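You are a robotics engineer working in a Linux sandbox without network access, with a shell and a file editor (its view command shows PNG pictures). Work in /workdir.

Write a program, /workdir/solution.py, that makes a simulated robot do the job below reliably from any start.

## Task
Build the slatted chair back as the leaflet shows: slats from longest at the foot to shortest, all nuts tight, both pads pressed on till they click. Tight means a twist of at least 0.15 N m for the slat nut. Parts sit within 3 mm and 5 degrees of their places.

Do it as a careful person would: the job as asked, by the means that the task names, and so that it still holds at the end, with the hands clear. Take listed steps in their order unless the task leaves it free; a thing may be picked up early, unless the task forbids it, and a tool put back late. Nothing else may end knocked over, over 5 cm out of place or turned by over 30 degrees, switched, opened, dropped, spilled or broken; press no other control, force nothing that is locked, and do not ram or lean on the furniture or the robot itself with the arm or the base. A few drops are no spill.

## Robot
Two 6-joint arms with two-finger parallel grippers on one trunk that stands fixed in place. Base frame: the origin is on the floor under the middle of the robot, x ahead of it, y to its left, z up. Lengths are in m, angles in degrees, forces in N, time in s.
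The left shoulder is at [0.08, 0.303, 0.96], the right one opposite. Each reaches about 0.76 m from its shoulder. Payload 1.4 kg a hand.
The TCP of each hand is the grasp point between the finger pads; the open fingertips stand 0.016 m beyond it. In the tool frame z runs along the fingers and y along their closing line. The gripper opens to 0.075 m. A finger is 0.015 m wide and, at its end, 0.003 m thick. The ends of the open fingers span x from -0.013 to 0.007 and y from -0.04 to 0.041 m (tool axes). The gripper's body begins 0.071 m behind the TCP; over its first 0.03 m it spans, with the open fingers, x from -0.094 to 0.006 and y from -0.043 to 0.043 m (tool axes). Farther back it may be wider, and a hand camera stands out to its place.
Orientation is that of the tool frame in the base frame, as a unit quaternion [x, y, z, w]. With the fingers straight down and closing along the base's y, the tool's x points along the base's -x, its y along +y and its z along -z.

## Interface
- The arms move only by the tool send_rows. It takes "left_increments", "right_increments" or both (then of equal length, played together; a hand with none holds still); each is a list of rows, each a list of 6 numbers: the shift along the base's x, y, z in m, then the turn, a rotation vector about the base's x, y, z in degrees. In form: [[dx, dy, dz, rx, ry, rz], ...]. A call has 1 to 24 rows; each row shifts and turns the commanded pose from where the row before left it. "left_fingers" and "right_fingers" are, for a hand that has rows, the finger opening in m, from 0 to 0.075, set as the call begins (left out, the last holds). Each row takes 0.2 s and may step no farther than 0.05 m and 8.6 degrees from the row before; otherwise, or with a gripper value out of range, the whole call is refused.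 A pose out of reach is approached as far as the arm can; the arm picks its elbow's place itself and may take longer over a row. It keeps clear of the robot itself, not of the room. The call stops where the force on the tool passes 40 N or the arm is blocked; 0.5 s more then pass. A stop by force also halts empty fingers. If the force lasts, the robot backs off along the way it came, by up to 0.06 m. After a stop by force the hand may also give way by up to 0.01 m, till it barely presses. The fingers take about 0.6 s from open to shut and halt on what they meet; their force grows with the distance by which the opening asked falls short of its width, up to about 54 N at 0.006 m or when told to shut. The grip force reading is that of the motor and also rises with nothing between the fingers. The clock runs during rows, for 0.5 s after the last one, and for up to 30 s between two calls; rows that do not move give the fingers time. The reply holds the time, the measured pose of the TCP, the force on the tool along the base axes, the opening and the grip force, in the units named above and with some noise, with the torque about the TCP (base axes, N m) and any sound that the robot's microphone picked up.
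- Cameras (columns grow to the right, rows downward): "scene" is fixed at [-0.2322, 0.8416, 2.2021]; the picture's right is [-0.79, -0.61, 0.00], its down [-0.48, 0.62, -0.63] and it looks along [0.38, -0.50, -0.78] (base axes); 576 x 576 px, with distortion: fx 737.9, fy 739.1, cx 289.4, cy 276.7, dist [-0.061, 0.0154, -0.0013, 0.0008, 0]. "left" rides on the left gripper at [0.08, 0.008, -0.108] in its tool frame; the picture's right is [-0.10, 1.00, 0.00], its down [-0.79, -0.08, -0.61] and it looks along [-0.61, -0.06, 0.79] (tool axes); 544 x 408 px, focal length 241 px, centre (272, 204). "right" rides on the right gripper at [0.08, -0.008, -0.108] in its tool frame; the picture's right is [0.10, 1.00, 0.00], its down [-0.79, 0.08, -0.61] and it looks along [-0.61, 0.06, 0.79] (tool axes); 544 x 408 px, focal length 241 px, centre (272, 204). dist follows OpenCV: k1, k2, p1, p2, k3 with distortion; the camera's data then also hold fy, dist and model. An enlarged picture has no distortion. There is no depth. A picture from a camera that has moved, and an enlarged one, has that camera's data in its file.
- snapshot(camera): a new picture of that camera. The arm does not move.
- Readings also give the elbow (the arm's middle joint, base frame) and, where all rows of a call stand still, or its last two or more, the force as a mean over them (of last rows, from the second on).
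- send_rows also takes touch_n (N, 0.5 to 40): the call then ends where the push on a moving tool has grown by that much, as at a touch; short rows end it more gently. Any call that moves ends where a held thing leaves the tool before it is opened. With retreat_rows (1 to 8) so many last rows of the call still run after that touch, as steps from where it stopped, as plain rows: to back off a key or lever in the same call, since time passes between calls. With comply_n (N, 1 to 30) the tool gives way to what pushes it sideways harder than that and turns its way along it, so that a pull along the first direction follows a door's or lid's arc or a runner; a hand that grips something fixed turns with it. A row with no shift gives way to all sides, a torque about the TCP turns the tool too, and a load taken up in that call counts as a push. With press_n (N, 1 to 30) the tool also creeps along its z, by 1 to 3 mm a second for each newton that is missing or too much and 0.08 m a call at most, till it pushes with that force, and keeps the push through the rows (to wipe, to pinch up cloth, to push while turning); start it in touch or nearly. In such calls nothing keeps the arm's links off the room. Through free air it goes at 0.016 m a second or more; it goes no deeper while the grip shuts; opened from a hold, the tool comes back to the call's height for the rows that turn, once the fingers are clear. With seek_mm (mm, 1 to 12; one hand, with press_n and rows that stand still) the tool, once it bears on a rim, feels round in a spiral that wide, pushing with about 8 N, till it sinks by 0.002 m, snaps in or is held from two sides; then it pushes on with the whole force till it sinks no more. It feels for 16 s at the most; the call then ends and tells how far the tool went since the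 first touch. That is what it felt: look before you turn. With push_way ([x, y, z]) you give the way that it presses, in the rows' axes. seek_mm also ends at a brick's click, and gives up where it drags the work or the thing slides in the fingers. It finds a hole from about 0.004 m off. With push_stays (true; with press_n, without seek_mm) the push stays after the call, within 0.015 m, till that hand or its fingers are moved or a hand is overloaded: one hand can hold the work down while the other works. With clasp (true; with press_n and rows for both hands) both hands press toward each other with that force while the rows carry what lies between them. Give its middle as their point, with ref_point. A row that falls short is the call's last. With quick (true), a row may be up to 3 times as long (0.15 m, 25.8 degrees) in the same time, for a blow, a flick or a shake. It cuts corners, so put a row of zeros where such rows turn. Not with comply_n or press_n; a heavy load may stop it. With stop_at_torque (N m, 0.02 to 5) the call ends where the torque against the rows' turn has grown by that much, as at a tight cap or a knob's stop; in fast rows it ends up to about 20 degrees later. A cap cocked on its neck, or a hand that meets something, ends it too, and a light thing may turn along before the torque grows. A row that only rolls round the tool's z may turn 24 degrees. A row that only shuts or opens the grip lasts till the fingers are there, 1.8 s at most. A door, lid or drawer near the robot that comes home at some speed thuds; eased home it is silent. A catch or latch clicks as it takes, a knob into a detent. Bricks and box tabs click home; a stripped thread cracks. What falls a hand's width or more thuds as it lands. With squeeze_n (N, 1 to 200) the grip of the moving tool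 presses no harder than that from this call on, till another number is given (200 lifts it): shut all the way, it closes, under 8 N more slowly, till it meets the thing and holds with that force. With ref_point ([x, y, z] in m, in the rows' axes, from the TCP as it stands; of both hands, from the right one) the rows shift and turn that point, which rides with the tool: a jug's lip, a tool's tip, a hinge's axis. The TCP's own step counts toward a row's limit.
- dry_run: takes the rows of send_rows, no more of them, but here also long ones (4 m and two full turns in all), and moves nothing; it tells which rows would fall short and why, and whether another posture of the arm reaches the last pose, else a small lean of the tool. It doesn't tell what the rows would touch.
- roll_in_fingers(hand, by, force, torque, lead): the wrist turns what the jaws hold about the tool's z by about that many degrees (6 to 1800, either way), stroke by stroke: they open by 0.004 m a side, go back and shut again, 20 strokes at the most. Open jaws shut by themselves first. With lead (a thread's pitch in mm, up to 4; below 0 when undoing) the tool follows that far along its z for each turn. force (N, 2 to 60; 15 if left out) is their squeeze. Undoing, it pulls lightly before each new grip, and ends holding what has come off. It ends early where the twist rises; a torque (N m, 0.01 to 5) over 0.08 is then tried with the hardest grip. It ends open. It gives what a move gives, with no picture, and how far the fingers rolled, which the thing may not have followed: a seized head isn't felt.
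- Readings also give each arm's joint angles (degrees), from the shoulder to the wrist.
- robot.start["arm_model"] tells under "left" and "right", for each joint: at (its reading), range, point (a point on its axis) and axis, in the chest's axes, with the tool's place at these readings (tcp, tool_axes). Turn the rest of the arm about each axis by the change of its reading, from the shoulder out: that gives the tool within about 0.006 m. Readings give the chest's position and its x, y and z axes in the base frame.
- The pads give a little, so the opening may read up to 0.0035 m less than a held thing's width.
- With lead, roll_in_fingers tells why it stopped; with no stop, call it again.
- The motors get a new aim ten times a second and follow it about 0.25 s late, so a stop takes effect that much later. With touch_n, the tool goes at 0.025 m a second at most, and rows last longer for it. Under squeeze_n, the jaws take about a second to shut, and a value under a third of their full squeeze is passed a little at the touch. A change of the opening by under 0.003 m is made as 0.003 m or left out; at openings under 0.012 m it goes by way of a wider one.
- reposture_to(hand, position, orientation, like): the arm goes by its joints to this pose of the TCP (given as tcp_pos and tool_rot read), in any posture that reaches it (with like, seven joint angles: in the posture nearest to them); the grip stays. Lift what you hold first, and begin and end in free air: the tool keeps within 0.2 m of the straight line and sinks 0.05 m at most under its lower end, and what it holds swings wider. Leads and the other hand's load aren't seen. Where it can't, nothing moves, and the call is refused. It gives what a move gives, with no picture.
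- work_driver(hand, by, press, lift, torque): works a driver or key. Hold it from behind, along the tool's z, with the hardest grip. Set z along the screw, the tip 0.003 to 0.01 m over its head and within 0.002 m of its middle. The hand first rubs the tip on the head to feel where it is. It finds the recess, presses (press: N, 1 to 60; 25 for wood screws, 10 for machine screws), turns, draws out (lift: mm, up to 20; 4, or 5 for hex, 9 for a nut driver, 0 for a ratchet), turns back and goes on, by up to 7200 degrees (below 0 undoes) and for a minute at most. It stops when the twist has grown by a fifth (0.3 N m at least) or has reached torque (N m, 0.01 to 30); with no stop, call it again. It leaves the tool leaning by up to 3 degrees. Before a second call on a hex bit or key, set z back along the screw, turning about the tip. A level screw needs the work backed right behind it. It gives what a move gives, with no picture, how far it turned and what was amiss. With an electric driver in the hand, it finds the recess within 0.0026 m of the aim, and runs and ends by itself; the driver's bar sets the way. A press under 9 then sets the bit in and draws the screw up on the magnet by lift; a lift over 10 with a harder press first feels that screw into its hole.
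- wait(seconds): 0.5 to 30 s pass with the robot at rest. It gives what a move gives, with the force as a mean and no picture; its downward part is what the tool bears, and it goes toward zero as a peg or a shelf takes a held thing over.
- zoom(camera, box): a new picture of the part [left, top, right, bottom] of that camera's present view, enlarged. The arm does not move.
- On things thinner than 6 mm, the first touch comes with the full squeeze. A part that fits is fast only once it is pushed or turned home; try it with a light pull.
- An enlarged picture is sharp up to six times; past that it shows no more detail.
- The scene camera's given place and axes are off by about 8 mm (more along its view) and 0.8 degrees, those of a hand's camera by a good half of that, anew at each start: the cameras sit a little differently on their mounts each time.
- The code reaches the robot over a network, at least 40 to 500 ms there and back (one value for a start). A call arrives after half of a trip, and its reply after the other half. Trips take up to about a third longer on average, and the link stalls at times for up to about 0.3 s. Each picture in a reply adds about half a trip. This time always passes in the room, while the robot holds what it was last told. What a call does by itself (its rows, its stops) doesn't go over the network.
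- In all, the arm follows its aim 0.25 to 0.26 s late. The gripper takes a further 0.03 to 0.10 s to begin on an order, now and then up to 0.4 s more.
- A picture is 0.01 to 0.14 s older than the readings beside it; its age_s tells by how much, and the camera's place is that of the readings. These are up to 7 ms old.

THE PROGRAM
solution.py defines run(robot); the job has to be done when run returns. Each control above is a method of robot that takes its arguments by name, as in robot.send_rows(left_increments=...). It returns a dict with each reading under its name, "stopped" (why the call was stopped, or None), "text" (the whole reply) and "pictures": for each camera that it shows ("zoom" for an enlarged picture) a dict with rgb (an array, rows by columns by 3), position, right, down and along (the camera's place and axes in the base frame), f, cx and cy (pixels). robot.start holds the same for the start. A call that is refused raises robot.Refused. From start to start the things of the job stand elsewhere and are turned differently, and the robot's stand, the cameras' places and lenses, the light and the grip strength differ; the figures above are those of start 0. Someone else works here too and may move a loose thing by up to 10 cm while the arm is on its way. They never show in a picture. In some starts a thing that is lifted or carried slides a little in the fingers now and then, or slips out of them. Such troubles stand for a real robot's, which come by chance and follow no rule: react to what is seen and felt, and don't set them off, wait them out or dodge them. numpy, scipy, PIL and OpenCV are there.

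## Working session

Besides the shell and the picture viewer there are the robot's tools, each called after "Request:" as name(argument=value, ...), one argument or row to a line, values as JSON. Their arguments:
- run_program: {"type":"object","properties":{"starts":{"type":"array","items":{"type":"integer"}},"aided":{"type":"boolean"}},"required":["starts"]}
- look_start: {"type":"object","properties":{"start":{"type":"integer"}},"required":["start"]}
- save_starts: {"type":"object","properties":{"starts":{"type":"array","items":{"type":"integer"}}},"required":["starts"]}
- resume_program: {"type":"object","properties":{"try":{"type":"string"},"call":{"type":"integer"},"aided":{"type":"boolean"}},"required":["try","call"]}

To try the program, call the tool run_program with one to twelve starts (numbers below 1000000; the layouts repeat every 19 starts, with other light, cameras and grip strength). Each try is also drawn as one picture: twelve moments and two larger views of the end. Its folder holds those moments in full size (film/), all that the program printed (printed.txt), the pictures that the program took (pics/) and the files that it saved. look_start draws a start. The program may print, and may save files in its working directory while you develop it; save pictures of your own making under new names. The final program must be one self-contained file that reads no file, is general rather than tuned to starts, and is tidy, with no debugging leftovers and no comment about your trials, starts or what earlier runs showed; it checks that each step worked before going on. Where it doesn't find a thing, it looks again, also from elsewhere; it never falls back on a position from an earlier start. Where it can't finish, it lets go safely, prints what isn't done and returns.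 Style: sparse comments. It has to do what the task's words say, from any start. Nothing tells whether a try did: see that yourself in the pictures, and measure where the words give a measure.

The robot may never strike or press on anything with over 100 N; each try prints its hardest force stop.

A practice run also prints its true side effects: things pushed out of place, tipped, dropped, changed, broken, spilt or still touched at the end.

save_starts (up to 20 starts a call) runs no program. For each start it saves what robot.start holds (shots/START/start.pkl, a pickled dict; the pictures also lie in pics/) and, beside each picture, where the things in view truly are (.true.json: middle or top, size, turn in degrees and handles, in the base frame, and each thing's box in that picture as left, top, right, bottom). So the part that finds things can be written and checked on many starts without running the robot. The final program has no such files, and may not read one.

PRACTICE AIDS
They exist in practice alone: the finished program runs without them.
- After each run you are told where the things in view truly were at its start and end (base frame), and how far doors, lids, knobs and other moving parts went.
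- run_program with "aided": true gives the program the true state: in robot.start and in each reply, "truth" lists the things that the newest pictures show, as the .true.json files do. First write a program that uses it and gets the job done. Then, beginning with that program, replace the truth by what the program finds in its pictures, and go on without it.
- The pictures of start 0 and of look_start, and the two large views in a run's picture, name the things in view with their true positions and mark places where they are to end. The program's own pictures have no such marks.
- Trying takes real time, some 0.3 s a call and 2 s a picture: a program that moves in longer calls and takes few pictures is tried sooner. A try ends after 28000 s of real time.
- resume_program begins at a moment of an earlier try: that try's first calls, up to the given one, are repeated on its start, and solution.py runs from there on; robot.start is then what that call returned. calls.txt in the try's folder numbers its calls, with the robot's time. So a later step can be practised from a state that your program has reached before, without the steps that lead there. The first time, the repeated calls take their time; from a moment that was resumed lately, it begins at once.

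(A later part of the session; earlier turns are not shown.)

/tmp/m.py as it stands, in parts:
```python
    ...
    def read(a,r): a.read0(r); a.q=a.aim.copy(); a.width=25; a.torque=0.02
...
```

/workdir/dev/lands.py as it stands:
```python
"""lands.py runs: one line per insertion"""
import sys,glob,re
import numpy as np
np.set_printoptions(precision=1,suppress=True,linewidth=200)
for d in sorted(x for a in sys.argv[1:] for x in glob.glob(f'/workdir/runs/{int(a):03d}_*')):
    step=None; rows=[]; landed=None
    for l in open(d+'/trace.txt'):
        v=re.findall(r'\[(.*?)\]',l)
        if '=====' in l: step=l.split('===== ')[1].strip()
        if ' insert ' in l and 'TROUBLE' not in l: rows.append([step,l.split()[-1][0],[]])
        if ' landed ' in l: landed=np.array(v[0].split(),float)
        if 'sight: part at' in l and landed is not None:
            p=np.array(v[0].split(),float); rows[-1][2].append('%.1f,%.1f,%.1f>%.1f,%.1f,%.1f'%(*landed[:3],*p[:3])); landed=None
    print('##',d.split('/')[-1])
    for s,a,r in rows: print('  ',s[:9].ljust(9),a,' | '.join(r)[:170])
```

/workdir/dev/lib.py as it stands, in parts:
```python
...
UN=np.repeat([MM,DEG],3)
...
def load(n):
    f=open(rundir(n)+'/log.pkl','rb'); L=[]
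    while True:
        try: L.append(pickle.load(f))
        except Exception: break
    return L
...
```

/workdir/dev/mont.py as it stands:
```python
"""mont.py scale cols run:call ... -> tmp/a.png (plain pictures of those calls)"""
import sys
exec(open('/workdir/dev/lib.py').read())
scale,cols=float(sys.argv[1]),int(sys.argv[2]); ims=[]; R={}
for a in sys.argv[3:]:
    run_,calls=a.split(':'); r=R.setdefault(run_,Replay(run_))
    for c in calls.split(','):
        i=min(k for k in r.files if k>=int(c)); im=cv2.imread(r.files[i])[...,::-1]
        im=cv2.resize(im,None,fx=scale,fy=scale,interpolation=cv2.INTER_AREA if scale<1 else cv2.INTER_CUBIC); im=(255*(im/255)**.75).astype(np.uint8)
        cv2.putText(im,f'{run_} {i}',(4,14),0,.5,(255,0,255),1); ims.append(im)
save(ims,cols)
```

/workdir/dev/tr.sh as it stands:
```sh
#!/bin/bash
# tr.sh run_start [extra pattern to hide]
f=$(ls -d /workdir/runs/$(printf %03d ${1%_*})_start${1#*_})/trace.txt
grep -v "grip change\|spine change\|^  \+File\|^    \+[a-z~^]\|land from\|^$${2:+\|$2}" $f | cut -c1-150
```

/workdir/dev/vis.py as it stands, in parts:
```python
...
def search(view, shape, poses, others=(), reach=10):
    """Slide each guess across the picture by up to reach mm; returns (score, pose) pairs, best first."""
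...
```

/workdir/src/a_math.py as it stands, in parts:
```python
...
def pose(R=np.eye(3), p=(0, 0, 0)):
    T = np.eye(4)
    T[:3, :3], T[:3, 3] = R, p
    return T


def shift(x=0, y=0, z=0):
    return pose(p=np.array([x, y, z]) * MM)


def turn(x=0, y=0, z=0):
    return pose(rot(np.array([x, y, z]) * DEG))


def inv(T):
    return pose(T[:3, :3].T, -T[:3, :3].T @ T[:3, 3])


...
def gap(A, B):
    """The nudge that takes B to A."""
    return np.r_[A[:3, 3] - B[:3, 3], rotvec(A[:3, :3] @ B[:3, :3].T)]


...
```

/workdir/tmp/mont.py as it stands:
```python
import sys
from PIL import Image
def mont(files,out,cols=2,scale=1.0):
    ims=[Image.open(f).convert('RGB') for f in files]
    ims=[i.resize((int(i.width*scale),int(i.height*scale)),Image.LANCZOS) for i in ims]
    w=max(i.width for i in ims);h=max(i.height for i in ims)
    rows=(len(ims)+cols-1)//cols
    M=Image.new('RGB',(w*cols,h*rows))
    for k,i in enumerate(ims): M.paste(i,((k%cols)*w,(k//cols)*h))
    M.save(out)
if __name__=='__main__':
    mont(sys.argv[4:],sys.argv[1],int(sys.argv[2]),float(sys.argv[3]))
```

View /workdir/tmp/a.png

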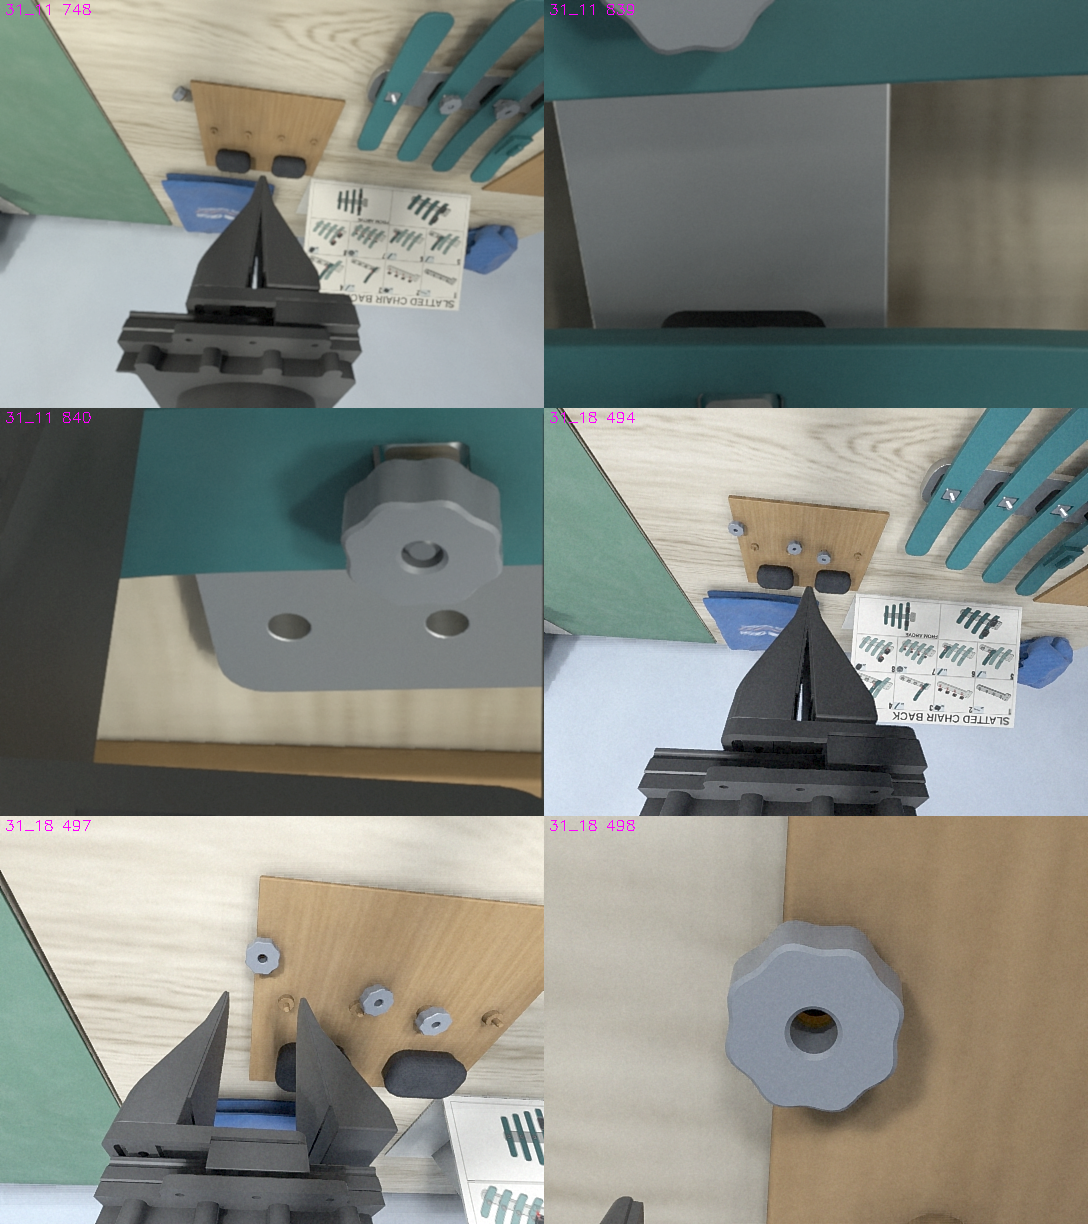

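```bash
cd /workdir; dev/tr.sh 31_2 | grep -n "=====\|TROUBLE" | head -8 | cut -c1-100; dev/tr.sh 31_2 | awk '$1>=581 && $1<=740' | grep -v "plan\|look " | cut -c1-125 | head -70
```

```text
9:  75  188.9 ===== buffer 1
26: 112  242.7 ===== buffer 2
45: 146  292.3 ===== buffer 3
62: 183  341.6 ===== buffer 4
89: 236  406.4 ===== extra long slat
137: 352  543.0 TROUBLE in insert : the extra long slat does not go on
139: 354  546.0 ===== extra long slat
184: 472  674.4 TROUBLE in insert : the extra long slat does not go on
 581  794.7 recognise extra long slat 0.68 n 440 [374.52 147.89 769.82] yaw -1.7 slope 0.2 moved [ 0.55 -0.43  0.52 -0.03 -0.
 581  794.7 sits True [ 0.65 -0.43  0.3  -0.03 -0.3  -0.01]
 581  794.7 ===== long slat
 584  799.5 recognise long slat 0.76 n 482 [474.64 509.8  758.81] yaw -1.4 slope 0.3 moved [ 2.64  1.8  -2.98  0.24  0.19 -1.
 587  805.5 recognise long slat 0.84 n 294 [473.31 509.34 762.38] yaw -1.2 slope 0.3 moved [-1.33 -0.46  3.57 -0.19  0.09  0.
 589  809.7 TROUBLE in grasp : the fingers do not get down beside the long slat
 589  809.7 recover
 592  814.4 ===== long slat
 595  818.6 recognise long slat 0.77 n 482 [475.61 507.63 758.27] yaw -1.6 slope 0.3 moved [ 3.61 -0.37 -3.53  0.24  0.21 -1.
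 598  824.6 recognise long slat 0.84 n 293 [473.   509.24 762.74] yaw -1.2 slope 0.3 moved [-2.6   1.61  4.47 -0.22  0.08  0.
 601  830.2 grasp left miss [-2.4  -0.49 -0.5  -0.24  0.46 -0.29] width 39.4
 604  832.2 insert left
 608  838.5 sight: part at [ 0.32 -5.96 38.22 -0.32  0.33]
 611  844.5 pushed: miss [-0.11  0.6  -0.62  0.18 -0.05  0.01] force [-0.63  0.16 -0.32]
 613  844.5 sight: part at [ 2.2   1.08  0.67  0.8  -0.01]
 615  848.6 pushed: miss [ 1.15  0.45 -1.58  0.21 -0.24  0.02] force [ 1.88 -1.33 -1.25]
 617  848.6 sight: part at [ 2.51 -0.22  1.57 -0.17 -0.2 ]
 622  855.4 landed    [ 1.36 -1.07  3.35 -0.82  0.02  0.06] pulses 4 [-0.49  0.72  3.81]
 623  857.6 pushed: miss [ 1.14 -1.69 11.34 -0.85  0.02  0.15] force [0.99 0.02 7.77]
 625  857.6 sight: part at [ 3.7  -1.81  0.47 -1.15 -0.12]
 627  861.8 pushed: miss [ 0.03  2.66 -0.6   0.13  0.15  0.36] force [-2.16  1.31 -0.41]
 629  861.8 sight: part at [2.27 2.22 2.67 0.28 0.16]
 631  865.9 pushed: miss [ 0.4   1.02 -0.84  0.22 -0.02  0.09] force [ 1.5  -0.59 -1.68]
 633  865.9 sight: part at [ 2.28  0.21  4.9   0.46 -0.04]
 637  871.7 landed    [ 1.98 -1.1   3.89 -0.13  0.34  0.19] pulses 3 [-1.7   1.14  2.8 ]
 638  874.1 pushed: miss [ 1.12 -2.19 13.35 -0.33  0.16  0.1 ] force [ 0.7  -0.59  8.07]
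 640  874.1 sight: part at [ 2.94 -3.21  2.37 -0.71  0.16]
 642  878.3 pushed: miss [ 2.54 -1.11  3.13 -0.4  -0.58  0.11] force [-0.03  0.07 -0.09]
 644  878.3 sight: part at [ 4.75 -1.8   9.04 -0.52 -0.63]
 648  884.5 landed    [ 1.05 -0.84  2.51 -0.29  1.27  0.17] pulses 3 [-1.18  0.78  1.48]
 649  886.9 pushed: miss [-0.63 -1.45 13.45 -0.4   1.01  0.2 ] force [ 0.25 -0.74  7.21]
 651  886.9 sight: part at [ 0.72 -2.57  2.   -0.04  1.1 ]
 653  891.2 pushed: miss [ 2.6  -1.91  2.85 -0.28 -0.41  0.1 ] force [ 0.09 -0.27 -0.01]
 655  891.2 sight: part at [ 4.88 -2.6   8.75 -0.59 -0.54]
 659  897.2 landed    [ 0.81 -0.91  3.27 -0.46  0.84  0.17] pulses 3 [-0.45 -0.39  0.26]
 660  899.6 pushed: miss [-0.64 -1.38 13.56 -0.6   0.67  0.14] force [ 0.07 -0.36  7.34]
 662  899.6 sight: part at [ 0.6  -2.32  2.1  -0.28  0.78]
 664  903.7 pushed: miss [ 1.91 -0.76  1.53 -0.16 -0.41  0.09] force [-0.29  0.37  0.11]
 666  903.7 sight: part at [ 4.03 -1.68  7.4  -0.46 -0.41]
 671  910.7 landed    [ 0.57 -0.59  2.85 -0.43  0.85  0.12] pulses 4 [-1.04  0.36  1.58]
 672  913.1 pushed: miss [-1.3  -1.28 13.54 -0.58  0.68  0.1 ] force [ 0.17 -0.59  5.77]
 674  913.1 sight: part at [ 0.24 -1.95  2.18 -0.19  0.61]
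 676  917.3 pushed: miss [ 1.84 -0.64  1.48 -0.08 -0.53  0.1 ] force [-0.49  0.04 -0.07]
 678  917.3 sight: part at [ 4.19 -1.88  7.51 -0.6  -0.56]
 681  922.5 landed    [ 0.76 -0.92  3.   -0.55  0.75  0.14] pulses 2 [-1.27  0.52  1.49]
 682  924.9 pushed: miss [-1.18 -1.46 13.67 -0.62  0.59  0.13] force [-0.67  0.4   5.11]
 684  924.9 sight: part at [ 0.42 -1.94  2.15 -0.32  0.64]
 686  929.1 pushed: miss [ 1.36 -0.07  1.74 -0.37 -0.62  0.01] force [-0.06 -0.03  0.01]
 688  929.1 sight: part at [ 3.82 -1.04  7.38 -0.53 -0.58]
 692  934.9 landed    [ 0.99 -0.52  2.84 -0.65  0.45 -0.16] pulses 3 [-0.84  0.26  1.  ]
 693  937.3 pushed: miss [-1.34 -1.37 13.5  -0.73  0.33  0.01] force [-0.42  0.3   5.31]
 695  937.3 sight: part at [ 0.39 -1.82  2.2  -0.55  0.26]
 695  937.3 TROUBLE in insert : the long slat does not go on
 695  937.3 recover
 697  940.0 ===== long slat
 699  940.0 insert left
 702  942.5 sight: part at [ 1.72 -0.05 40.23  0.   -0.03]
 705  948.2 pushed: miss [ 1.3  -0.06  1.85 -0.25 -0.39  0.14] force [ 0.05  0.35 -0.2 ]
 707  948.2 sight: part at [ 2.99 -1.04  3.84 -0.24 -0.52]
 714  957.1 landed    [ 2.01 -1.33  5.63 -0.53 -0.17  0.2 ] pulses 6 [-1.5   0.97  3.93]
 715  959.5 pushed: miss [ 2.14 -1.54 13.43 -0.63 -0.26  0.16] force [ 0.1  -0.27  7.62]
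 717  959.5 sight: part at [ 3.4  -3.1   2.38 -0.91 -0.15]
 719  963.7 pushed: miss [ 1.85 -0.65  1.   -0.27 -0.38  0.05] force [ 0.03  0.01 -0.11]
 721  963.7 sight: part at [ 4.12 -0.97  1.41  0.07 -0.5 ]
 723  967.9 pushed: miss [ 1.13  0.22  2.58 -0.07 -0.23  0.06] force [-0.48  0.28 -0.27]
 725  967.9 sight: part at [ 3.08 -0.86  6.38 -0.04 -0.26]
 732  976.7 landed    [ 0.15  0.05 -0.72  0.04  0.99 -0.02] pulses 6 [-1.17  0.7  -0.06]
 733  979.0 pushed: miss [-0.64 -0.13  5.17 -0.01  0.56 -0.02] force [-0.6   0.26  1.73]
 735  979.0 sight: part at [ 1.41 -0.54 -6.66  0.56  0.8 ]
 736  981.5 pushed: miss [ 0.05  0.08  6.25  0.31  0.55 -0.  ] force [ 1.7  -0.98  0.91]
```

```bash
cd /workdir; python3 dev/lands.py 31 | cut -c1-200 | head -30; dev/tr.sh 31_2 | awk '$1>=880 && $1<=1040' | grep -v "plan\|look " | cut -c1-125 | head -44
```

```text
## 031_start10
   buffer 1  r 0.3,1.9,1.4>1.5,3.1,-1.6 | -0.1,-0.0,-1.2>0.9,-0.6,-1.5 | 0.3,1.1,1.1>0.6,-0.1,-1.8 | -1.1,-0.8,0.3>-0.6,-1.3,-1.4 | -0.2,1.2,1.1>-0.2,0.9,-10.6
   buffer 2  r -0.1,0.0,-0.5>-0.4,-0.7,-1.3 | 0.1,0.5,0.3>0.0,-0.4,-1.1 | -0.1,-0.7,-0.2>-1.0,-0.6,-1.4 | -0.1,0.4,0.6>-0.5,-0.1,-1.3 | 0.2,0.7,0.4>0.1,-0.2,-1.5 | -0.2,0.6,-0.4>-0.4,1.
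   buffer 3  r -0.7,0.0,-0.8>0.3,-1.6,-1.8 | -0.4,0.4,-1.0>1.2,0.1,-8.7
   buffer 4  r -0.1,0.2,-0.2>-0.7,-0.7,-0.9 | -0.6,-0.2,0.2>-0.5,-0.7,-0.8 | -0.0,0.4,0.3>0.1,-0.9,-1.3 | 0.7,0.9,0.9>0.5,-0.7,-1.0 | 0.3,-0.1,-0.1>0.4,-2.3,-0.8 | 0.5,0.1,-0.0>0.5,-0.6
   extra lon l -0.2,0.8,-1.7>0.6,0.4,-6.1
   long slat l 0.2,0.1,-0.1>1.2,-0.2,-6.8
   medium sl l -0.6,0.7,-2.8>1.2,-0.5,-6.5
   short sla r 0.2,0.5,-3.2>1.6,0.4,-7.2
   nut 1     r 0.1,0.9,0.3>1.3,-1.6,-0.4 | 0.3,0.3,-0.5>-0.1,-0.3,-6.5
   nut 2     r 0.1,0.3,0.4>0.2,-1.5,0.2 | -0.6,-0.5,-0.5>-0.3,-2.6,0.1 | -0.2,0.0,-0.2>0.1,0.3,-7.2
   nut 3     r -0.6,-0.3,-0.7>-0.8,0.5,-4.7
   nut 4     r -0.7,-0.1,-2.6>-0.5,0.6,-4.8
## 031_start11
   buffer 1  r 0.8,-1.2,-0.4>0.9,1.7,-1.5 | 0.6,0.4,-4.4>-0.2,1.8,-10.6
   buffer 2  r -0.1,0.2,-1.0>1.1,0.1,-3.4
   buffer 3  r 0.2,0.6,-0.5>-0.7,-0.3,-1.5 | -0.0,0.2,0.6>0.1,1.1,-9.7
   buffer 4  r 0.0,-0.0,-0.3>-0.6,-0.8,-1.2 | -0.2,-0.2,-0.0>-0.8,-0.3,-1.2 | 0.4,0.0,0.2>-0.2,1.0,-8.6
   extra lon l -1.1,0.6,-3.6>0.5,-0.0,-6.2
   long slat l -0.8,0.5,-2.1>1.4,-0.3,-7.2
   medium sl l -0.2,0.2,-1.2>1.3,0.3,-6.8
   short sla l -0.7,0.7,-2.4>0.7,-0.4,-6.9
   nut 1     l -0.8,0.4,-0.8>0.5,-0.3,-7.4
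   nut 2     r -0.8,-0.8,-0.6>-1.0,-1.6,-1.4 | -0.1,-0.3,-0.1>0.1,0.3,-7.2
   nut 3     r 0.1,-1.0,-1.8>-0.3,-0.3,-6.3
## 031_start13
   buffer 1  r -0.3,-0.7,-0.3>-0.8,-1.5,-1.4 | 1.4,1.2,4.2>0.2,1.3,-3.3
   buffer 2  r -0.3,-0.5,-0.5>-0.9,-1.2,-1.1 | 0.7,0.2,0.8>0.0,1.2,-8.6
   buffer 3  r -0.5,-0.4,-0.2>-1.4,-0.4,-1.3 | 0.4,0.1,-0.2>-0.7,0.5,-1.4 | 0.4,0.0,-0.0>-0.0,0.1,-1.5 | -0.4,-0.4,0.2>-0.6,0.2,-1.4 | -0.4,-0.0,0.4>-0.3,0.5,-1.6 | -0.1,-0.2,0.2>-0.4,0
   buffer 4  r -1.5,-0.8,-0.2>-1.8,-0.9,-0.9 | -1.4,-0.2,-0.2>-1.8,-0.5,-1.0 | -0.2,0.0,0.2>-1.1,-0.0,-1.0 | -0.1,-0.1,0.2>-0.7,0.5,-1.0 | -0.7,0.1,0.4>-1.0,0.3,-1.0 | -0.6,-0.4,0.2>-0.
 880 1164.8 recognise short slat 0.85 n 178 [370.14 -93.47 771.69] yaw -1.5 slope 0.1 moved [ 1.11 -0.53  0.64  0.42 -0.23 -0
 880 1164.8 sits True [ 0.99 -0.53  0.79  0.42 -0.23 -0.04]
 880 1164.8 ===== nut 1
 885 1176.6 recognise nut 0.78 n 282 [ 516.69 -306.4   757.63] yaw 43.2 slope 0.3 moved [-5.31 -0.4   3.84 -0.32 -0.05 43.24]
 888 1185.7 recognise nut 0.77 n 288 [ 516.87 -307.3   756.95] yaw 43.8 slope 0.1 moved [ 0.18 -0.9  -0.68  0.3   0.11  0.54]
 891 1195.7 grasp right miss [ 0.71  0.15  1.61  0.09 -0.45  0.11] width 24.9
 894 1197.7 relay right
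 898 1206.8 sight: part at [ -43.99 -156.95   19.11   -4.76   -0.71]
 900 1210.8 pushed: miss [ 0.41  0.88  2.53  0.12 -0.1  -0.03] force [-0.59  0.07  1.31]
 907 1226.4 recognise nut 0.80 n 290 [335.7  -10.97 778.43] yaw 88.0 slope 0.2 moved [-0.96 -0.57  2.35  0.18 -1.59 -0.25]
 910 1230.7 recognise nut 0.81 n 292 [337.32 -10.95 778.61] yaw 133.1 slope 0.2 moved [ 1.62  0.02  0.18  0.    0.06 45.07]
 913 1234.7 recognise nut 0.81 n 290 [335.69 -11.43 778.32] yaw 133.4 slope 0.2 moved [-1.63 -0.48 -0.28  0.19 -0.12  0.28]
 916 1238.9 recognise nut 0.81 n 290 [337.18 -10.98 778.53] yaw 132.9 slope 0.2 moved [ 1.49  0.45  0.2  -0.12  0.12 -0.46]
 920 1248.0 grasp left miss [ 0.09  0.1   1.   -0.04  0.14  0.07] width 24.9
 923 1250.0 insert left
 926 1253.6 sight: part at [ 7.3  -1.87 17.14 -0.85 -0.13]
 929 1259.2 pushed: miss [ 0.07  0.92 -1.44 -0.01  0.    0.06] force [-0.03  0.02  1.02]
 931 1259.2 sight: part at [ 2.07 -0.4   0.99 -0.59  0.33]
 933 1263.5 pushed: miss [ 0.13 -0.11 -2.39  0.11  0.17 -0.04] force [ 0.04 -0.29  0.72]
 935 1263.5 sight: part at [ 0.85 -2.7   1.69 -0.22  0.47]
 944 1274.5 landed    [ 1.01 -0.86  2.68  0.56  0.31 -0.2 ] pulses 8 [-1.43  0.84  3.92]
 945 1276.7 pushed: miss [ 1.02 -0.95 10.55  0.47  0.26 -0.19] force [ 1.79 -0.9  10.74]
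 947 1276.7 sight: part at [ 2.12 -2.59 -0.59 -0.2   0.92]
 949 1281.3 pushed: miss [-0.86 -1.47 -1.34 -0.02 -0.13 -0.23] force [-0.15 -0.24  0.44]
 951 1281.3 sight: part at [ 0.58 -3.17  2.42 -0.26  0.04]
 957 1289.0 landed    [ 0.54 -0.09  2.33  0.7  -0.08 -0.58] pulses 5 [-1.65  0.72  4.  ]
 958 1291.2 pushed: miss [ 0.54  0.17 10.58  0.69 -0.12 -0.48] force [ 0.71 -0.4   9.37]
 960 1291.2 sight: part at [ 2.02 -1.22 -0.58 -0.17  0.85]
 962 1295.6 pushed: miss [-0.9  -0.79 -0.23 -0.09 -0.16 -0.08] force [-0.03 -0.18  0.88]
 964 1295.6 sight: part at [ 0.48 -2.67  2.83 -0.51  0.1 ]
 971 1304.5 landed    [ 1.75 -0.15  2.16  0.59 -0.49 -0.59] pulses 6 [-1.78  0.57  4.68]
 972 1306.8 pushed: miss [ 1.76  0.44 10.36  0.64 -0.51 -0.41] force [-0.1   0.35  9.12]
 974 1306.8 sight: part at [ 3.67 -0.4  -0.75  1.09  0.56]
 976 1311.3 pushed: miss [ 0.32 -1.09 -1.03 -0.01 -0.1  -0.05] force [-0.24 -0.36  0.95]
 978 1311.3 sight: part at [ 1.66 -2.96  2.51 -0.32  0.19]
 983 1318.2 landed    [ 1.48 -0.59  2.39  0.56 -0.14 -0.23] pulses 4 [-1.87  0.74  4.46]
 984 1320.5 pushed: miss [ 1.54 -0.17 10.5   0.6  -0.2  -0.16] force [ 1.2  -0.73 10.11]
 986 1320.5 sight: part at [ 3.1  -1.21 -0.56  0.24  0.97]
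 988 1324.8 pushed: miss [ 0.41 -1.17 -0.77 -0.27 -0.17 -0.06] force [ 0.52 -0.03  1.15]
 990 1324.8 sight: part at [ 1.83 -2.83  2.76 -0.22 -0.05]
 998 1334.6 landed    [ 1.04 -0.87  2.17  0.12 -0.2  -0.85] pulses 7 [-1.72  0.16  3.92]
 999 1336.8 pushed: miss [ 0.95 -0.57 10.42  0.13 -0.25 -0.33] force [-0.77  0.06  8.5 ]
1001 1336.8 sight: part at [ 2.54 -1.69 -0.5  -0.33  0.56]
1003 1341.2 pushed: miss [ 0.44 -0.28 -1.13  0.08  0.13  0.01] force [-0.49  0.32  0.71]
```

```bash
cd /workdir; dev/tr.sh 31_13 | grep "=====\|TROUBLE" | head -14 | cut -c1-100; dev/tr.sh 31_13 | awk '/===== extra long/{f=1} f' | grep -v "look " | cut -c1-125 | head -36
```

```text
  76  194.9 ===== buffer 1
 128  268.8 ===== buffer 2
 173  330.8 ===== buffer 3
 271  456.3 ===== buffer 4
 387  600.1 ===== extra long slat
 423  652.0 TROUBLE in insert : the extra long slat does not go on
 425  655.4 ===== extra long slat
 449  682.5 TROUBLE in insert : the extra long slat does not go on
 451  685.8 ===== extra long slat
 476  715.7 TROUBLE in go : the left arm was stopped on its way
 479  719.2 ===== extra long slat
 481  719.2 TROUBLE in relay : there is nowhere to put the extra long slat down
 482  721.1 ===== extra long slat
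 484  721.1 TROUBLE in relay : there is nowhere to put the extra long slat down
 387  600.1 ===== extra long slat
 391  608.5 recognise extra long slat none at [418.05 455.35 745.67] yaw 0.0 slope 0.0 best 0.40
 392  608.5 recognise extra long slat 0.69 n 1229 [396.52 236.38 767.45] yaw -0.0 slope 0.9 moved [-3.48  1.38  1.78  0.85  0
 392  608.5 plan [396.52 236.38 767.45] yaw -0.0 slope 0.9 cost 0.4 ('left', 'tool yaw -0 tilt -0 lean 1')
 395  614.7 recognise extra long slat 0.70 n 633 [398.63 234.78 766.72] yaw -0.2 slope 0.8 moved [ 2.11 -1.6  -0.73 -0.14  0.
 395  614.7 plan [398.63 234.78 766.72] yaw -0.2 slope 0.8 cost 0.3 ('left', 'tool yaw -0 tilt -0 lean 1')
 398  621.2 grasp left miss [ 0.69  0.21 -0.51 -0.12 -0.16  0.23] width 39.4
 401  623.2 insert left
 404  627.2 sight: part at [ 8.14  3.54 36.22  0.07 -0.19]
 407  633.8 pushed: miss [ 7.33 -1.39  9.72 -0.7  -1.39  0.25] force [2.49 1.38 9.07]
 409  633.8 sight: part at [ 6.51 -1.15 14.84 -0.65  2.02]
 420  648.7 landed    [ 6.69 -4.16 15.32 -1.08  2.75  0.41] pulses 10 [-0.18  1.4  11.79]
 421  652.0 pushed: miss [ 6.65 -3.7  23.4  -1.6  -0.29  0.45] force [ 2.45  0.56 18.85]
 423  652.0 sight: part at [ 6.45 -4.97 14.92 -1.72  1.48]
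 423  652.0 TROUBLE in insert : the extra long slat does not go on
 423  652.0 recover
 425  655.4 ===== extra long slat
 427  655.4 insert left
 430  658.2 sight: part at [ 8.19  1.74 39.5  -0.27 -0.75]
 433  664.5 pushed: miss [ 6.39 -0.08 10.11 -0.56 -1.25  0.31] force [1.69 2.38 9.94]
 435  664.5 sight: part at [ 7.03  0.37 14.85 -0.9   0.69]
 446  679.2 landed    [ 7.26 -3.73 15.47 -1.58  1.51  0.1 ] pulses 10 [-0.68  1.37 12.59]
 447  682.5 pushed: miss [ 7.12 -3.53 23.6  -1.25 -0.53 -0.28] force [ 1.91  0.73 19.7 ]
 449  682.5 sight: part at [ 6.74 -4.38 15.06 -1.2   0.54]
 449  682.5 TROUBLE in insert : the extra long slat does not go on
 449  682.5 recover
 451  685.8 ===== extra long slat
 453  685.8 insert left
 456  688.6 sight: part at [ 7.96 -0.42 41.38 -0.12 -1.28]
 459  694.7 pushed: miss [ 2.57  0.28  0.81  0.05 -0.3   0.23] force [3.   0.21 1.47]
 461  694.7 sight: part at [1.87 0.58 6.05 0.25 8.13]
 471  707.5 landed    [ 0.27 -0.2  -2.06  0.15  8.97  0.25] pulses 9 [1.77 0.62 0.72]
 472  712.2 pushed: miss [ 0.85 -0.55  4.66 -0.44  0.06  0.2 ] force [ 3.1  -0.89  4.06]
 474  712.2 sight: part at [ 0.47 -0.37 -3.09 -0.09  9.46]
 476  714.8    ! ["left hand out of reach, approached as far as the arm can: row 1 (row 1: the arm would meet the robot's bod
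 476  715.7 TROUBLE in go : the left arm was stopped on its way
```

```bash
cd /workdir; python3 dev/mont.py 1 2 31_13:55,408,422,473; cat runs/031_start13/printed.txt | head -20; python3 - <<'E'
import json,glob
for s in range(19):
    f=glob.glob(f'shots/{s}/pics/*scene*.true.json')
    d=json.load(open(f[0]))
    sp=[t for t in d['things'] if 'spine' in t['name']][0]['centre']
    print(s,sp[:2],[(t['name'],t['centre'],t['size']) for t in d['things'] if not any(w in t['name'] for w in ('slat','spine','buffer','pad','board'))])
E
```

```text
Trying again: the extra long slat does not go on.
Trying again: the extra long slat does not go on.
Trying again: the left arm was stopped on its way.
Trying again: there is nowhere to put the extra long slat down.
Trying again: there is nowhere to put the extra long slat down.
Trying again: there is nowhere to put the extra long slat down.
Trying again: there is nowhere to put the extra long slat down.
FAILED Trouble('it went wrong too often')
0 [0.431, -0.107] []
1 [0.325, 0.001] []
2 [0.466, 0.069] []
3 [0.466, -0.072] []
4 [0.36, 0.034] []
5 [0.464, 0.07] []
6 [0.501, 0.034] []
7 [0.358, 0.11] []
8 [0.466, -0.001] []
9 [0.36, 0.105] []
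10 [0.431, -0.037] []
11 [0.466, 0.069] []
12 [0.395, -0.072] []
13 [0.395, -0.001] []
14 [0.428, 0.103] []
15 [0.394, -0.003] []
16 [0.466, 0.069] []
17 [0.431, -0.037] []
18 [0.466, -0.001] []
```

View /workdir/tmp/a.png

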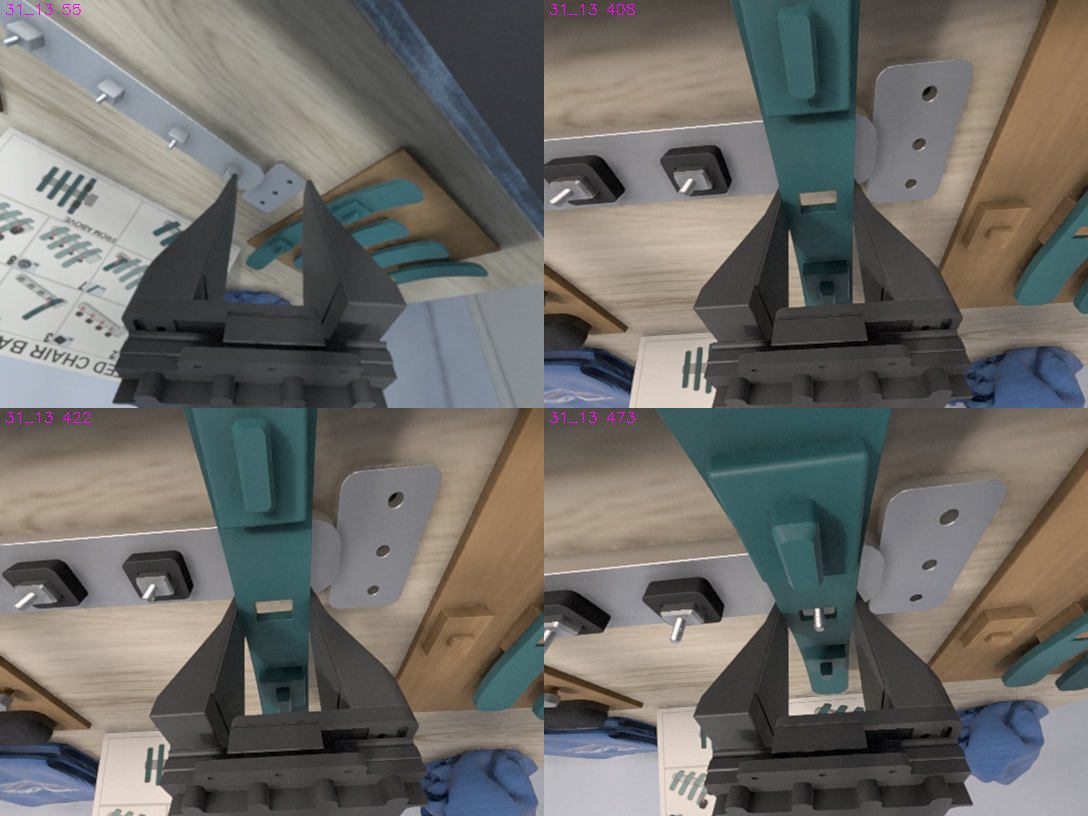

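```bash
cd /workdir; python3 - <<'E'
exec(open('/workdir/dev/lib.py').read())
import re
for d in sorted(glob.glob('runs/03[01]_*')):
    n=d[5:8]+'_'+d.split('start')[1]
    tr=open(d+'/trace.txt').read()
    m=re.search(r' *(\d+) +[\d.]+ pulled (.*)',tr); c=re.search(r'calibrated \[(.*?)\]',tr)
    L=load(n); k=int(m[1]); t=None
    for name,a,r in L[k:]:
        s=[x for x in r.get('truth',[]) if 'spine' in x['name']]
        if s: t=s[0]; break
    s0=[x for x in L[0][2]['truth'] if 'spine' in x['name']][0]
    print(n,'cal',c[1],s0['centre'][:2],'| pulled',m[2][:35],t['centre'][:2],t['yaw'])
E
python3 - <<'E'
import cv2,glob
f=sorted(glob.glob('/workdir/runs/031_start13/film/*'))[-1]; print(f)
im=cv2.imread(f); print(im.shape); cv2.imwrite('/workdir/tmp/a.png',im)
E
```

```text
030_0 cal  411.08 -109.96  743.36 [0.431, -0.107] | pulled [ 320.8  -110.46  743.95] yaw -91.4 [0.341, -0.108] -90.0
030_1 cal 309.49  -4.33 745.34 [0.325, 0.001] | pulled [309.49  -4.33 745.34] yaw -93.3 sl [0.325, 0.001] -92.0
030_14 cal 420.33 103.51 745.88 [0.428, 0.103] | pulled [325.78  97.51 747.43] yaw -89.3 sl [0.333, 0.098] -89.0
030_6 cal 478.9   30.89 747.56 [0.501, 0.034] | pulled [388.8   25.64 749.35] yaw -90.1 sl [0.411, 0.031] -90.0
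030_7 cal 336.53 109.25 746.29 [0.358, 0.11] | pulled [317.32 109.14 747.73] yaw -96.0 sl [0.34, 0.108] -95.0
030_8 cal 446.5   -0.3  745.69 [0.466, -0.001] | pulled [354.14  -3.22 747.74] yaw -91.1 sl [0.374, -0.003] -91.0
031_10 cal 409.99 -38.96 739.26 [0.431, -0.037] | pulled [322.03 -38.54 741.16] yaw -90.6 sl [0.344, -0.035] -91.0
031_11 cal 433.94  63.84 751.98 [0.466, 0.069] | pulled [342.98  58.68 752.99] yaw -90.6 sl [0.375, 0.066] -90.0
031_13 cal 395.23  -0.81 744.67 [0.395, -0.001] | pulled [312.65  -5.05 745.62] yaw -90.2 sl [0.313, -0.003] -90.0
031_15 cal 385.48   3.14 743.42 [0.394, -0.003] | pulled [311.27  -3.33 744.49] yaw -89.9 sl [0.32, -0.006] -91.0
031_16 cal 449.59  77.52 747.47 [0.466, 0.069] | pulled [356.79  68.49 748.97] yaw -89.8 sl [0.373, 0.065] -90.0
031_17 cal 415.61 -36.7  744.3  [0.431, -0.037] | pulled [320.56 -35.71 745.29] yaw -91.7 sl [0.336, -0.037] -91.0
031_18 cal 446.69  -4.93 746.19 [0.466, -0.001] | pulled [360.4   -4.52 747.14] yaw -91.1 sl [0.379, -0.002] -91.0
031_2 cal 462.83  62.69 740.79 [0.466, 0.069] | pulled [371.7   59.81 742.14] yaw -91.5 sl [0.376, 0.065] -90.0
031_3 cal 467.21 -62.7  739.74 [0.466, -0.072] | pulled [378.34 -64.54 740.6 ] yaw -90.6 sl [0.378, -0.072] -91.0
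031_4 cal 342.45  40.8  747.08 [0.36, 0.034] | pulled [309.12  33.13 747.89] yaw -88.9 sl [0.328, 0.03] -90.0
031_5 cal 458.24  60.08 745.77 [0.464, 0.07] | pulled [367.93  58.23 746.11] yaw -95.1 sl [0.374, 0.068] -94.0
031_9 cal 345.84 114.34 745.73 [0.36, 0.105] | pulled [309.63 110.47 746.29] yaw -89.9 sl [0.323, 0.102] -90.0
/workdir/runs/031_start13/film/11_726s.png
(400, 640, 3)
```

View /workdir/tmp/a.png

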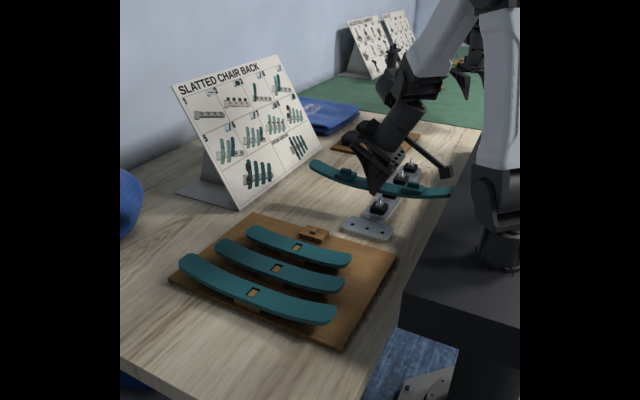

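```bash
cd /workdir; awk '$1>=926 && $1<=990' runs/031_start2/trace.txt | cut -c1-110 | head -44; python3 dev/rp.py 31_2 950,951,959,960 1 2
```

```text
 926 1253.6 grip change [-0.14  0.03  0.27 -0.25  0.04  0.59] score 0.81
 926 1253.6 spine change [-2.49  1.33  1.96  0.36  0.07  0.15] score 0.75 n 559
 926 1253.6 sight: part at [ 7.3  -1.87 17.14 -0.85 -0.13]
 929 1259.2 pushed: miss [ 0.07  0.92 -1.44 -0.01  0.    0.06] force [-0.03  0.02  1.02]
 931 1259.2 grip change [ 0.13  0.03 -0.22  0.01 -0.08 -0.65] score 0.80
 931 1259.2 spine change [-0.47 -0.5  -0.82 -0.08 -0.49 -0.03] score 0.77 n 270
 931 1259.2 sight: part at [ 2.07 -0.4   0.99 -0.59  0.33]
 933 1263.5 pushed: miss [ 0.13 -0.11 -2.39  0.11  0.17 -0.04] force [ 0.04 -0.29  0.72]
 935 1263.5 grip change [ 0.09 -0.04 -0.15  0.04  0.09 -0.03] score 0.81
 935 1263.5 spine change [ 0.95  1.32  0.01  0.01 -0.06  0.19] score 0.81 n 256
 935 1263.5 sight: part at [ 0.85 -2.7   1.69 -0.22  0.47]
 935 1263.5 land from [ 0.85 -2.7   2.49  0.14  0.29 -0.27]
 944 1274.5 landed    [ 1.01 -0.86  2.68  0.56  0.31 -0.2 ] pulses 8 [-1.43  0.84  3.92]
 945 1276.7 pushed: miss [ 1.02 -0.95 10.55  0.47  0.26 -0.19] force [ 1.79 -0.9  10.74]
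 947 1276.7 grip change [ 0.06  0.04 -0.05 -0.15  0.15 -0.21] score 0.82
 947 1276.7 spine change [ 0.26  0.06 -0.28 -0.    0.14  0.05] score 0.82 n 290
 947 1276.7 sight: part at [ 2.12 -2.59 -0.59 -0.2   0.92]
 949 1281.3 pushed: miss [-0.86 -1.47 -1.34 -0.02 -0.13 -0.23] force [-0.15 -0.24  0.44]
 951 1281.3 grip change [-0.04 -0.06  0.02  0.04 -0.05  0.33] score 0.81
 951 1281.3 spine change [-0.03  0.39  0.31  0.08  0.02  0.01] score 0.79 n 307
 951 1281.3 sight: part at [ 0.58 -3.17  2.42 -0.26  0.04]
 951 1281.3 land from [ 0.67 -3.28  3.01 -0.18 -0.14 -0.62]
 957 1289.0 landed    [ 0.54 -0.09  2.33  0.7  -0.08 -0.58] pulses 5 [-1.65  0.72  4.  ]
 958 1291.2 pushed: miss [ 0.54  0.17 10.58  0.69 -0.12 -0.48] force [ 0.71 -0.4   9.37]
 960 1291.2 grip change [ 0.06  0.   -0.06  0.15  0.06 -0.07] score 0.82
 960 1291.2 spine change [-0.03 -0.28 -0.56 -0.09  0.    0.02] score 0.81 n 270
 960 1291.2 sight: part at [ 2.02 -1.22 -0.58 -0.17  0.85]
 962 1295.6 pushed: miss [-0.9  -0.79 -0.23 -0.09 -0.16 -0.08] force [-0.03 -0.18  0.88]
 964 1295.6 grip change [0.01 0.01 0.   0.13 0.13 0.48] score 0.82
 964 1295.6 spine change [-0.02  0.48  0.48  0.11  0.03  0.  ] score 0.78 n 317
 964 1295.6 sight: part at [ 0.48 -2.67  2.83 -0.51  0.1 ]
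 964 1295.6 land from [ 0.58 -2.78  3.41 -0.22 -0.01 -0.53]
 971 1304.5 landed    [ 1.75 -0.15  2.16  0.59 -0.49 -0.59] pulses 6 [-1.78  0.57  4.68]
 972 1306.8 pushed: miss [ 1.76  0.44 10.36  0.64 -0.51 -0.41] force [-0.1   0.35  9.12]
 974 1306.8 grip change [-0.2   0.04  0.23 -0.24 -0.24 -0.72] score 0.80
 974 1306.8 spine change [-0.   -0.45 -0.39 -0.12 -0.08  0.  ] score 0.78 n 289
 974 1306.8 sight: part at [ 3.67 -0.4  -0.75  1.09  0.56]
 976 1311.3 pushed: miss [ 0.32 -1.09 -1.03 -0.01 -0.1  -0.05] force [-0.24 -0.36  0.95]
 978 1311.3 grip change [ 0.15 -0.   -0.16 -0.06  0.19  0.16] score 0.82
 978 1311.3 spine change [-0.03  0.18  0.36  0.08  0.06 -0.03] score 0.76 n 324
 978 1311.3 sight: part at [ 1.66 -2.96  2.51 -0.32  0.19]
 978 1311.3 land from [ 1.68 -2.99  3.26 -0.05 -0.06 -0.23]
 983 1318.2 landed    [ 1.48 -0.59  2.39  0.56 -0.14 -0.23] pulses 4 [-1.87  0.74  4.46]
 984 1320.5 pushed: miss [ 1.54 -0.17 10.5   0.6  -0.2  -0.16] force [ 1.2  -0.73 10.11]
Trying again: the extra long slat does not go on.
Trying again: the extra long slat does not go on.
Trying again: the fingers do not get down beside the long slat.
Trying again: the long slat does not go on.
Trying again: the fingers do not get down beside the medium slat.
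log ends
```

View /workdir/tmp/a.png

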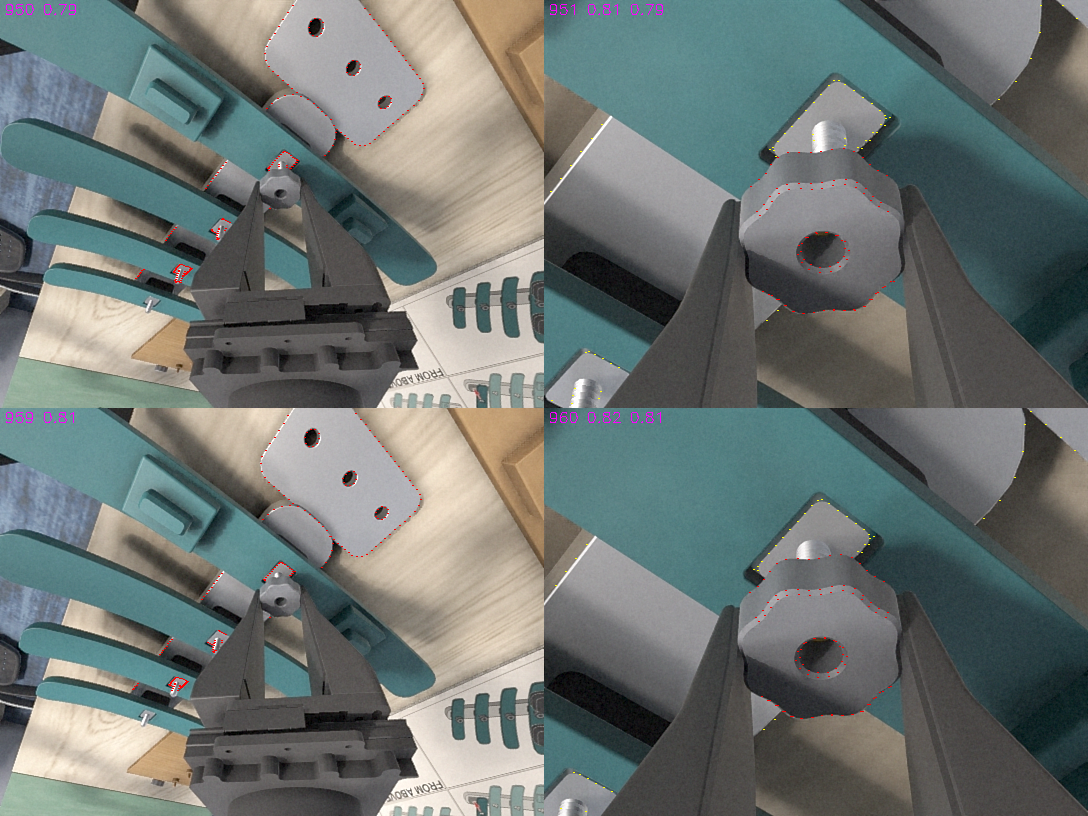

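```bash
cd /workdir; python3 - <<'E'
exec(open('/workdir/dev/lib.py').read())
for d in sorted(glob.glob('runs/03[01]_*')):
    n=d[5:8]+'_'+d.split('start')[1]
    s=load(n)[0][2]; out=[]
    for h,side in(('left',1),('right',-1)):
        p=s['pictures'][h]; C=pose(Rotation.from_matrix(np.c_[p['right'],p['down'],p['along']]).as_matrix(),p['position'])
        T=pose(Rotation.from_quat(s[h+'_tool_rot']).as_matrix(),s[h+'_tcp_pos'])
        m=shift(80, 8 * side, -108) @ turn(z=5.6 * side) @ turn(y=-37.74) @ turn(z=90)
        out.append((gap(inv(T)@C,m)/UN).round(1))
    print(n,*out,p['f'])
E
```

```text
030_0 [-0.1 -0.   0.   0.1 -0.1 -0. ] [ 0.2 -0.6  0.   0.1 -0.  -0. ] 241.3
030_1 [-0.4 -0.4  0.1  0.1 -0.   0.1] [ 0.5  1.   0.   0.1 -0.1  0. ] 241.3
030_14 [-0.5 -0.3  0.2 -0.   0.  -0. ] [ 0.9 -0.5 -0.2  0.1  0.   0.1] 241.3
030_6 [-0.3 -0.1  0.   0.1 -0.1 -0. ] [-0.1  1.3 -0.2  0.  -0.   0.1] 241.3
030_7 [-0.3 -0.3 -0.2 -0.   0.   0. ] [ 0.7 -0.3  0.1 -0.1 -0.1  0.1] 241.3
030_8 [-0.3 -0.3 -0.2 -0.1 -0.   0.1] [ 1.   0.1 -0.1 -0.   0.1  0.1] 241.3
031_10 [-0.3  0.1 -0.1  0.   0.  -0. ] [ 0.1 -0.8 -0.1  0.1  0.   0.1] 241.3
031_11 [-0.3  0.1  0.2  0.1 -0.1 -0. ] [ 0.6 -0.4  0.1  0.1 -0.1  0.1] 241.3
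031_13 [-0.1  0.   0.5 -0.  -0.1  0. ] [ 0.1 -1.1 -0.3 -0.1 -0.   0. ] 241.3
031_15 [-0.1  0.1  0.1  0.1  0.   0. ] [-0.6 -0.8  0.2 -0.   0.   0. ] 241.3
031_16 [-0.4 -0.3  0.1  0.1 -0.  -0. ] [ 0.6  0.  -0.1 -0.   0.1 -0.1] 241.3
031_17 [-0.4 -0.5 -0.  -0.1  0.1 -0. ] [ 0.5  1.2 -0.1 -0.1  0.1 -0. ] 241.3
031_18 [-0.1  0.   0.3 -0.1  0.1 -0.1] [-0.2 -0.8 -0.4 -0.1  0.  -0.1] 241.3
031_2 [-1.9 -0.5  2.8  0.1 -0.   0.1] [-0.3  1.2  0.1  0.2  0.   0. ] 241.3
031_3 [-0.2 -0.3  0.  -0.1 -0.1 -0. ] [ 0.9 -0.2 -0.2 -0.  -0.  -0. ] 241.3
031_4 [ 0.1  0.1 -0.1 -0.1  0.1 -0. ] [-0.6 -1.   0.   0.   0.1 -0. ] 241.3
031_5 [ 0.1 -0.3  0.   0.1  0.  -0.1] [-1.1 -0.3 -0.1  0.1  0.1 -0. ] 241.3
031_9 [ 0.  -0.4 -0.1  0.1 -0.  -0. ] [-0.4  1.3 -0.  -0.  -0.   0.1] 241.3
```

```bash
cd /workdir; python3 - <<'E'
exec(open('/workdir/dev/lib.py').read())
for n in ['31_2','31_13','31_10','31_9','30_6']:
    L=load(n); 
    for h,side in(('left',1),('right',-1)):
        m=shift(80, 8 * side, -108) @ turn(z=5.6 * side) @ turn(y=-37.74) @ turn(z=90); out=[]; same=[]
        for i,(name,k,r) in enumerate(L):
            p=(r.get('pictures') or {}).get(h)
            if not p: continue
            s=r if h+'_tool_rot' in r else L[i-1][2]
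            if h+'_tool_rot' not in s: continue
            C=pose(Rotation.from_matrix(np.c_[p['right'],p['down'],p['along']]).as_matrix(),p['position'])
            T=pose(Rotation.from_quat(s[h+'_tool_rot']).as_matrix(),s[h+'_tcp_pos'])
            (same if s is r else out).append(gap(inv(T)@C,m)/UN)
        print(n,h,len(out),'median',np.median(out,0),'mad',np.median(np.abs(out-np.median(out,0)),0)*1.5,'| start',same[0], len(same))
print({k:(v if not hasattr(v,'shape') else '') for k,v in p.items()})
E
```

```text
31_2 left 262 median [-2.15 -0.5   2.58  0.07 -0.01  0.03] mad [0.19 0.19 0.15 0.05 0.07 0.05] | start [-1.9  -0.47  2.78  0.09 -0.03  0.06] 1
31_2 right 49 median [-0.71  1.03  0.1   0.07  0.01  0.04] mad [0.36 0.41 0.32 0.07 0.06 0.05] | start [-0.35  1.16  0.06  0.16  0.04  0.05] 1
31_13 left 31 median [-0.21 -0.03  0.08 -0.07  0.01 -0.04] mad [0.26 0.14 0.21 0.05 0.06 0.05] | start [-0.08  0.03  0.49 -0.01 -0.07  0.  ] 1
31_13 right 74 median [ 0.32 -0.83 -0.19 -0.03 -0.01 -0.02] mad [0.43 0.22 0.23 0.05 0.06 0.04] | start [ 0.08 -1.05 -0.32 -0.1  -0.01  0.  ] 1
31_10 left 37 median [-0.23 -0.1   0.08  0.08 -0.   -0.03] mad [0.18 0.16 0.09 0.08 0.05 0.06] | start [-0.29  0.12 -0.08  0.04  0.   -0.03] 1
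31_10 right 236 median [ 0.25  0.48 -0.21 -0.01  0.04  0.  ] mad [0.54 1.32 0.17 0.1  0.07 0.05] | start [ 0.11 -0.78 -0.09  0.11  0.04  0.08] 1
31_9 left 83 median [-0.21 -0.33  0.06  0.04 -0.01  0.1 ] mad [0.2  0.18 0.14 0.07 0.06 0.06] | start [ 0.02 -0.4  -0.09  0.1  -0.04 -0.  ] 1
31_9 right 124 median [-0.47  0.97 -0.1   0.02 -0.01  0.11] mad [0.52 0.76 0.22 0.06 0.06 0.05] | start [-0.43  1.27 -0.03 -0.02 -0.04  0.14] 1
30_6 left 80 median [-0.2  -0.21  0.06  0.01 -0.    0.01] mad [0.24 0.17 0.15 0.05 0.05 0.05] | start [-0.3  -0.08  0.    0.05 -0.1  -0.01] 1
30_6 right 90 median [-0.22  0.38 -0.09  0.   -0.01  0.03] mad [1.39 0.54 0.23 0.05 0.05 0.05] | start [-0.13  1.3  -0.18  0.02 -0.03  0.09] 1
{'position': '', 'right': '', 'down': '', 'along': '', 'f': 241.3, 'cx': 272.0, 'cy': 204.0, 'age_s': 0.038}
```

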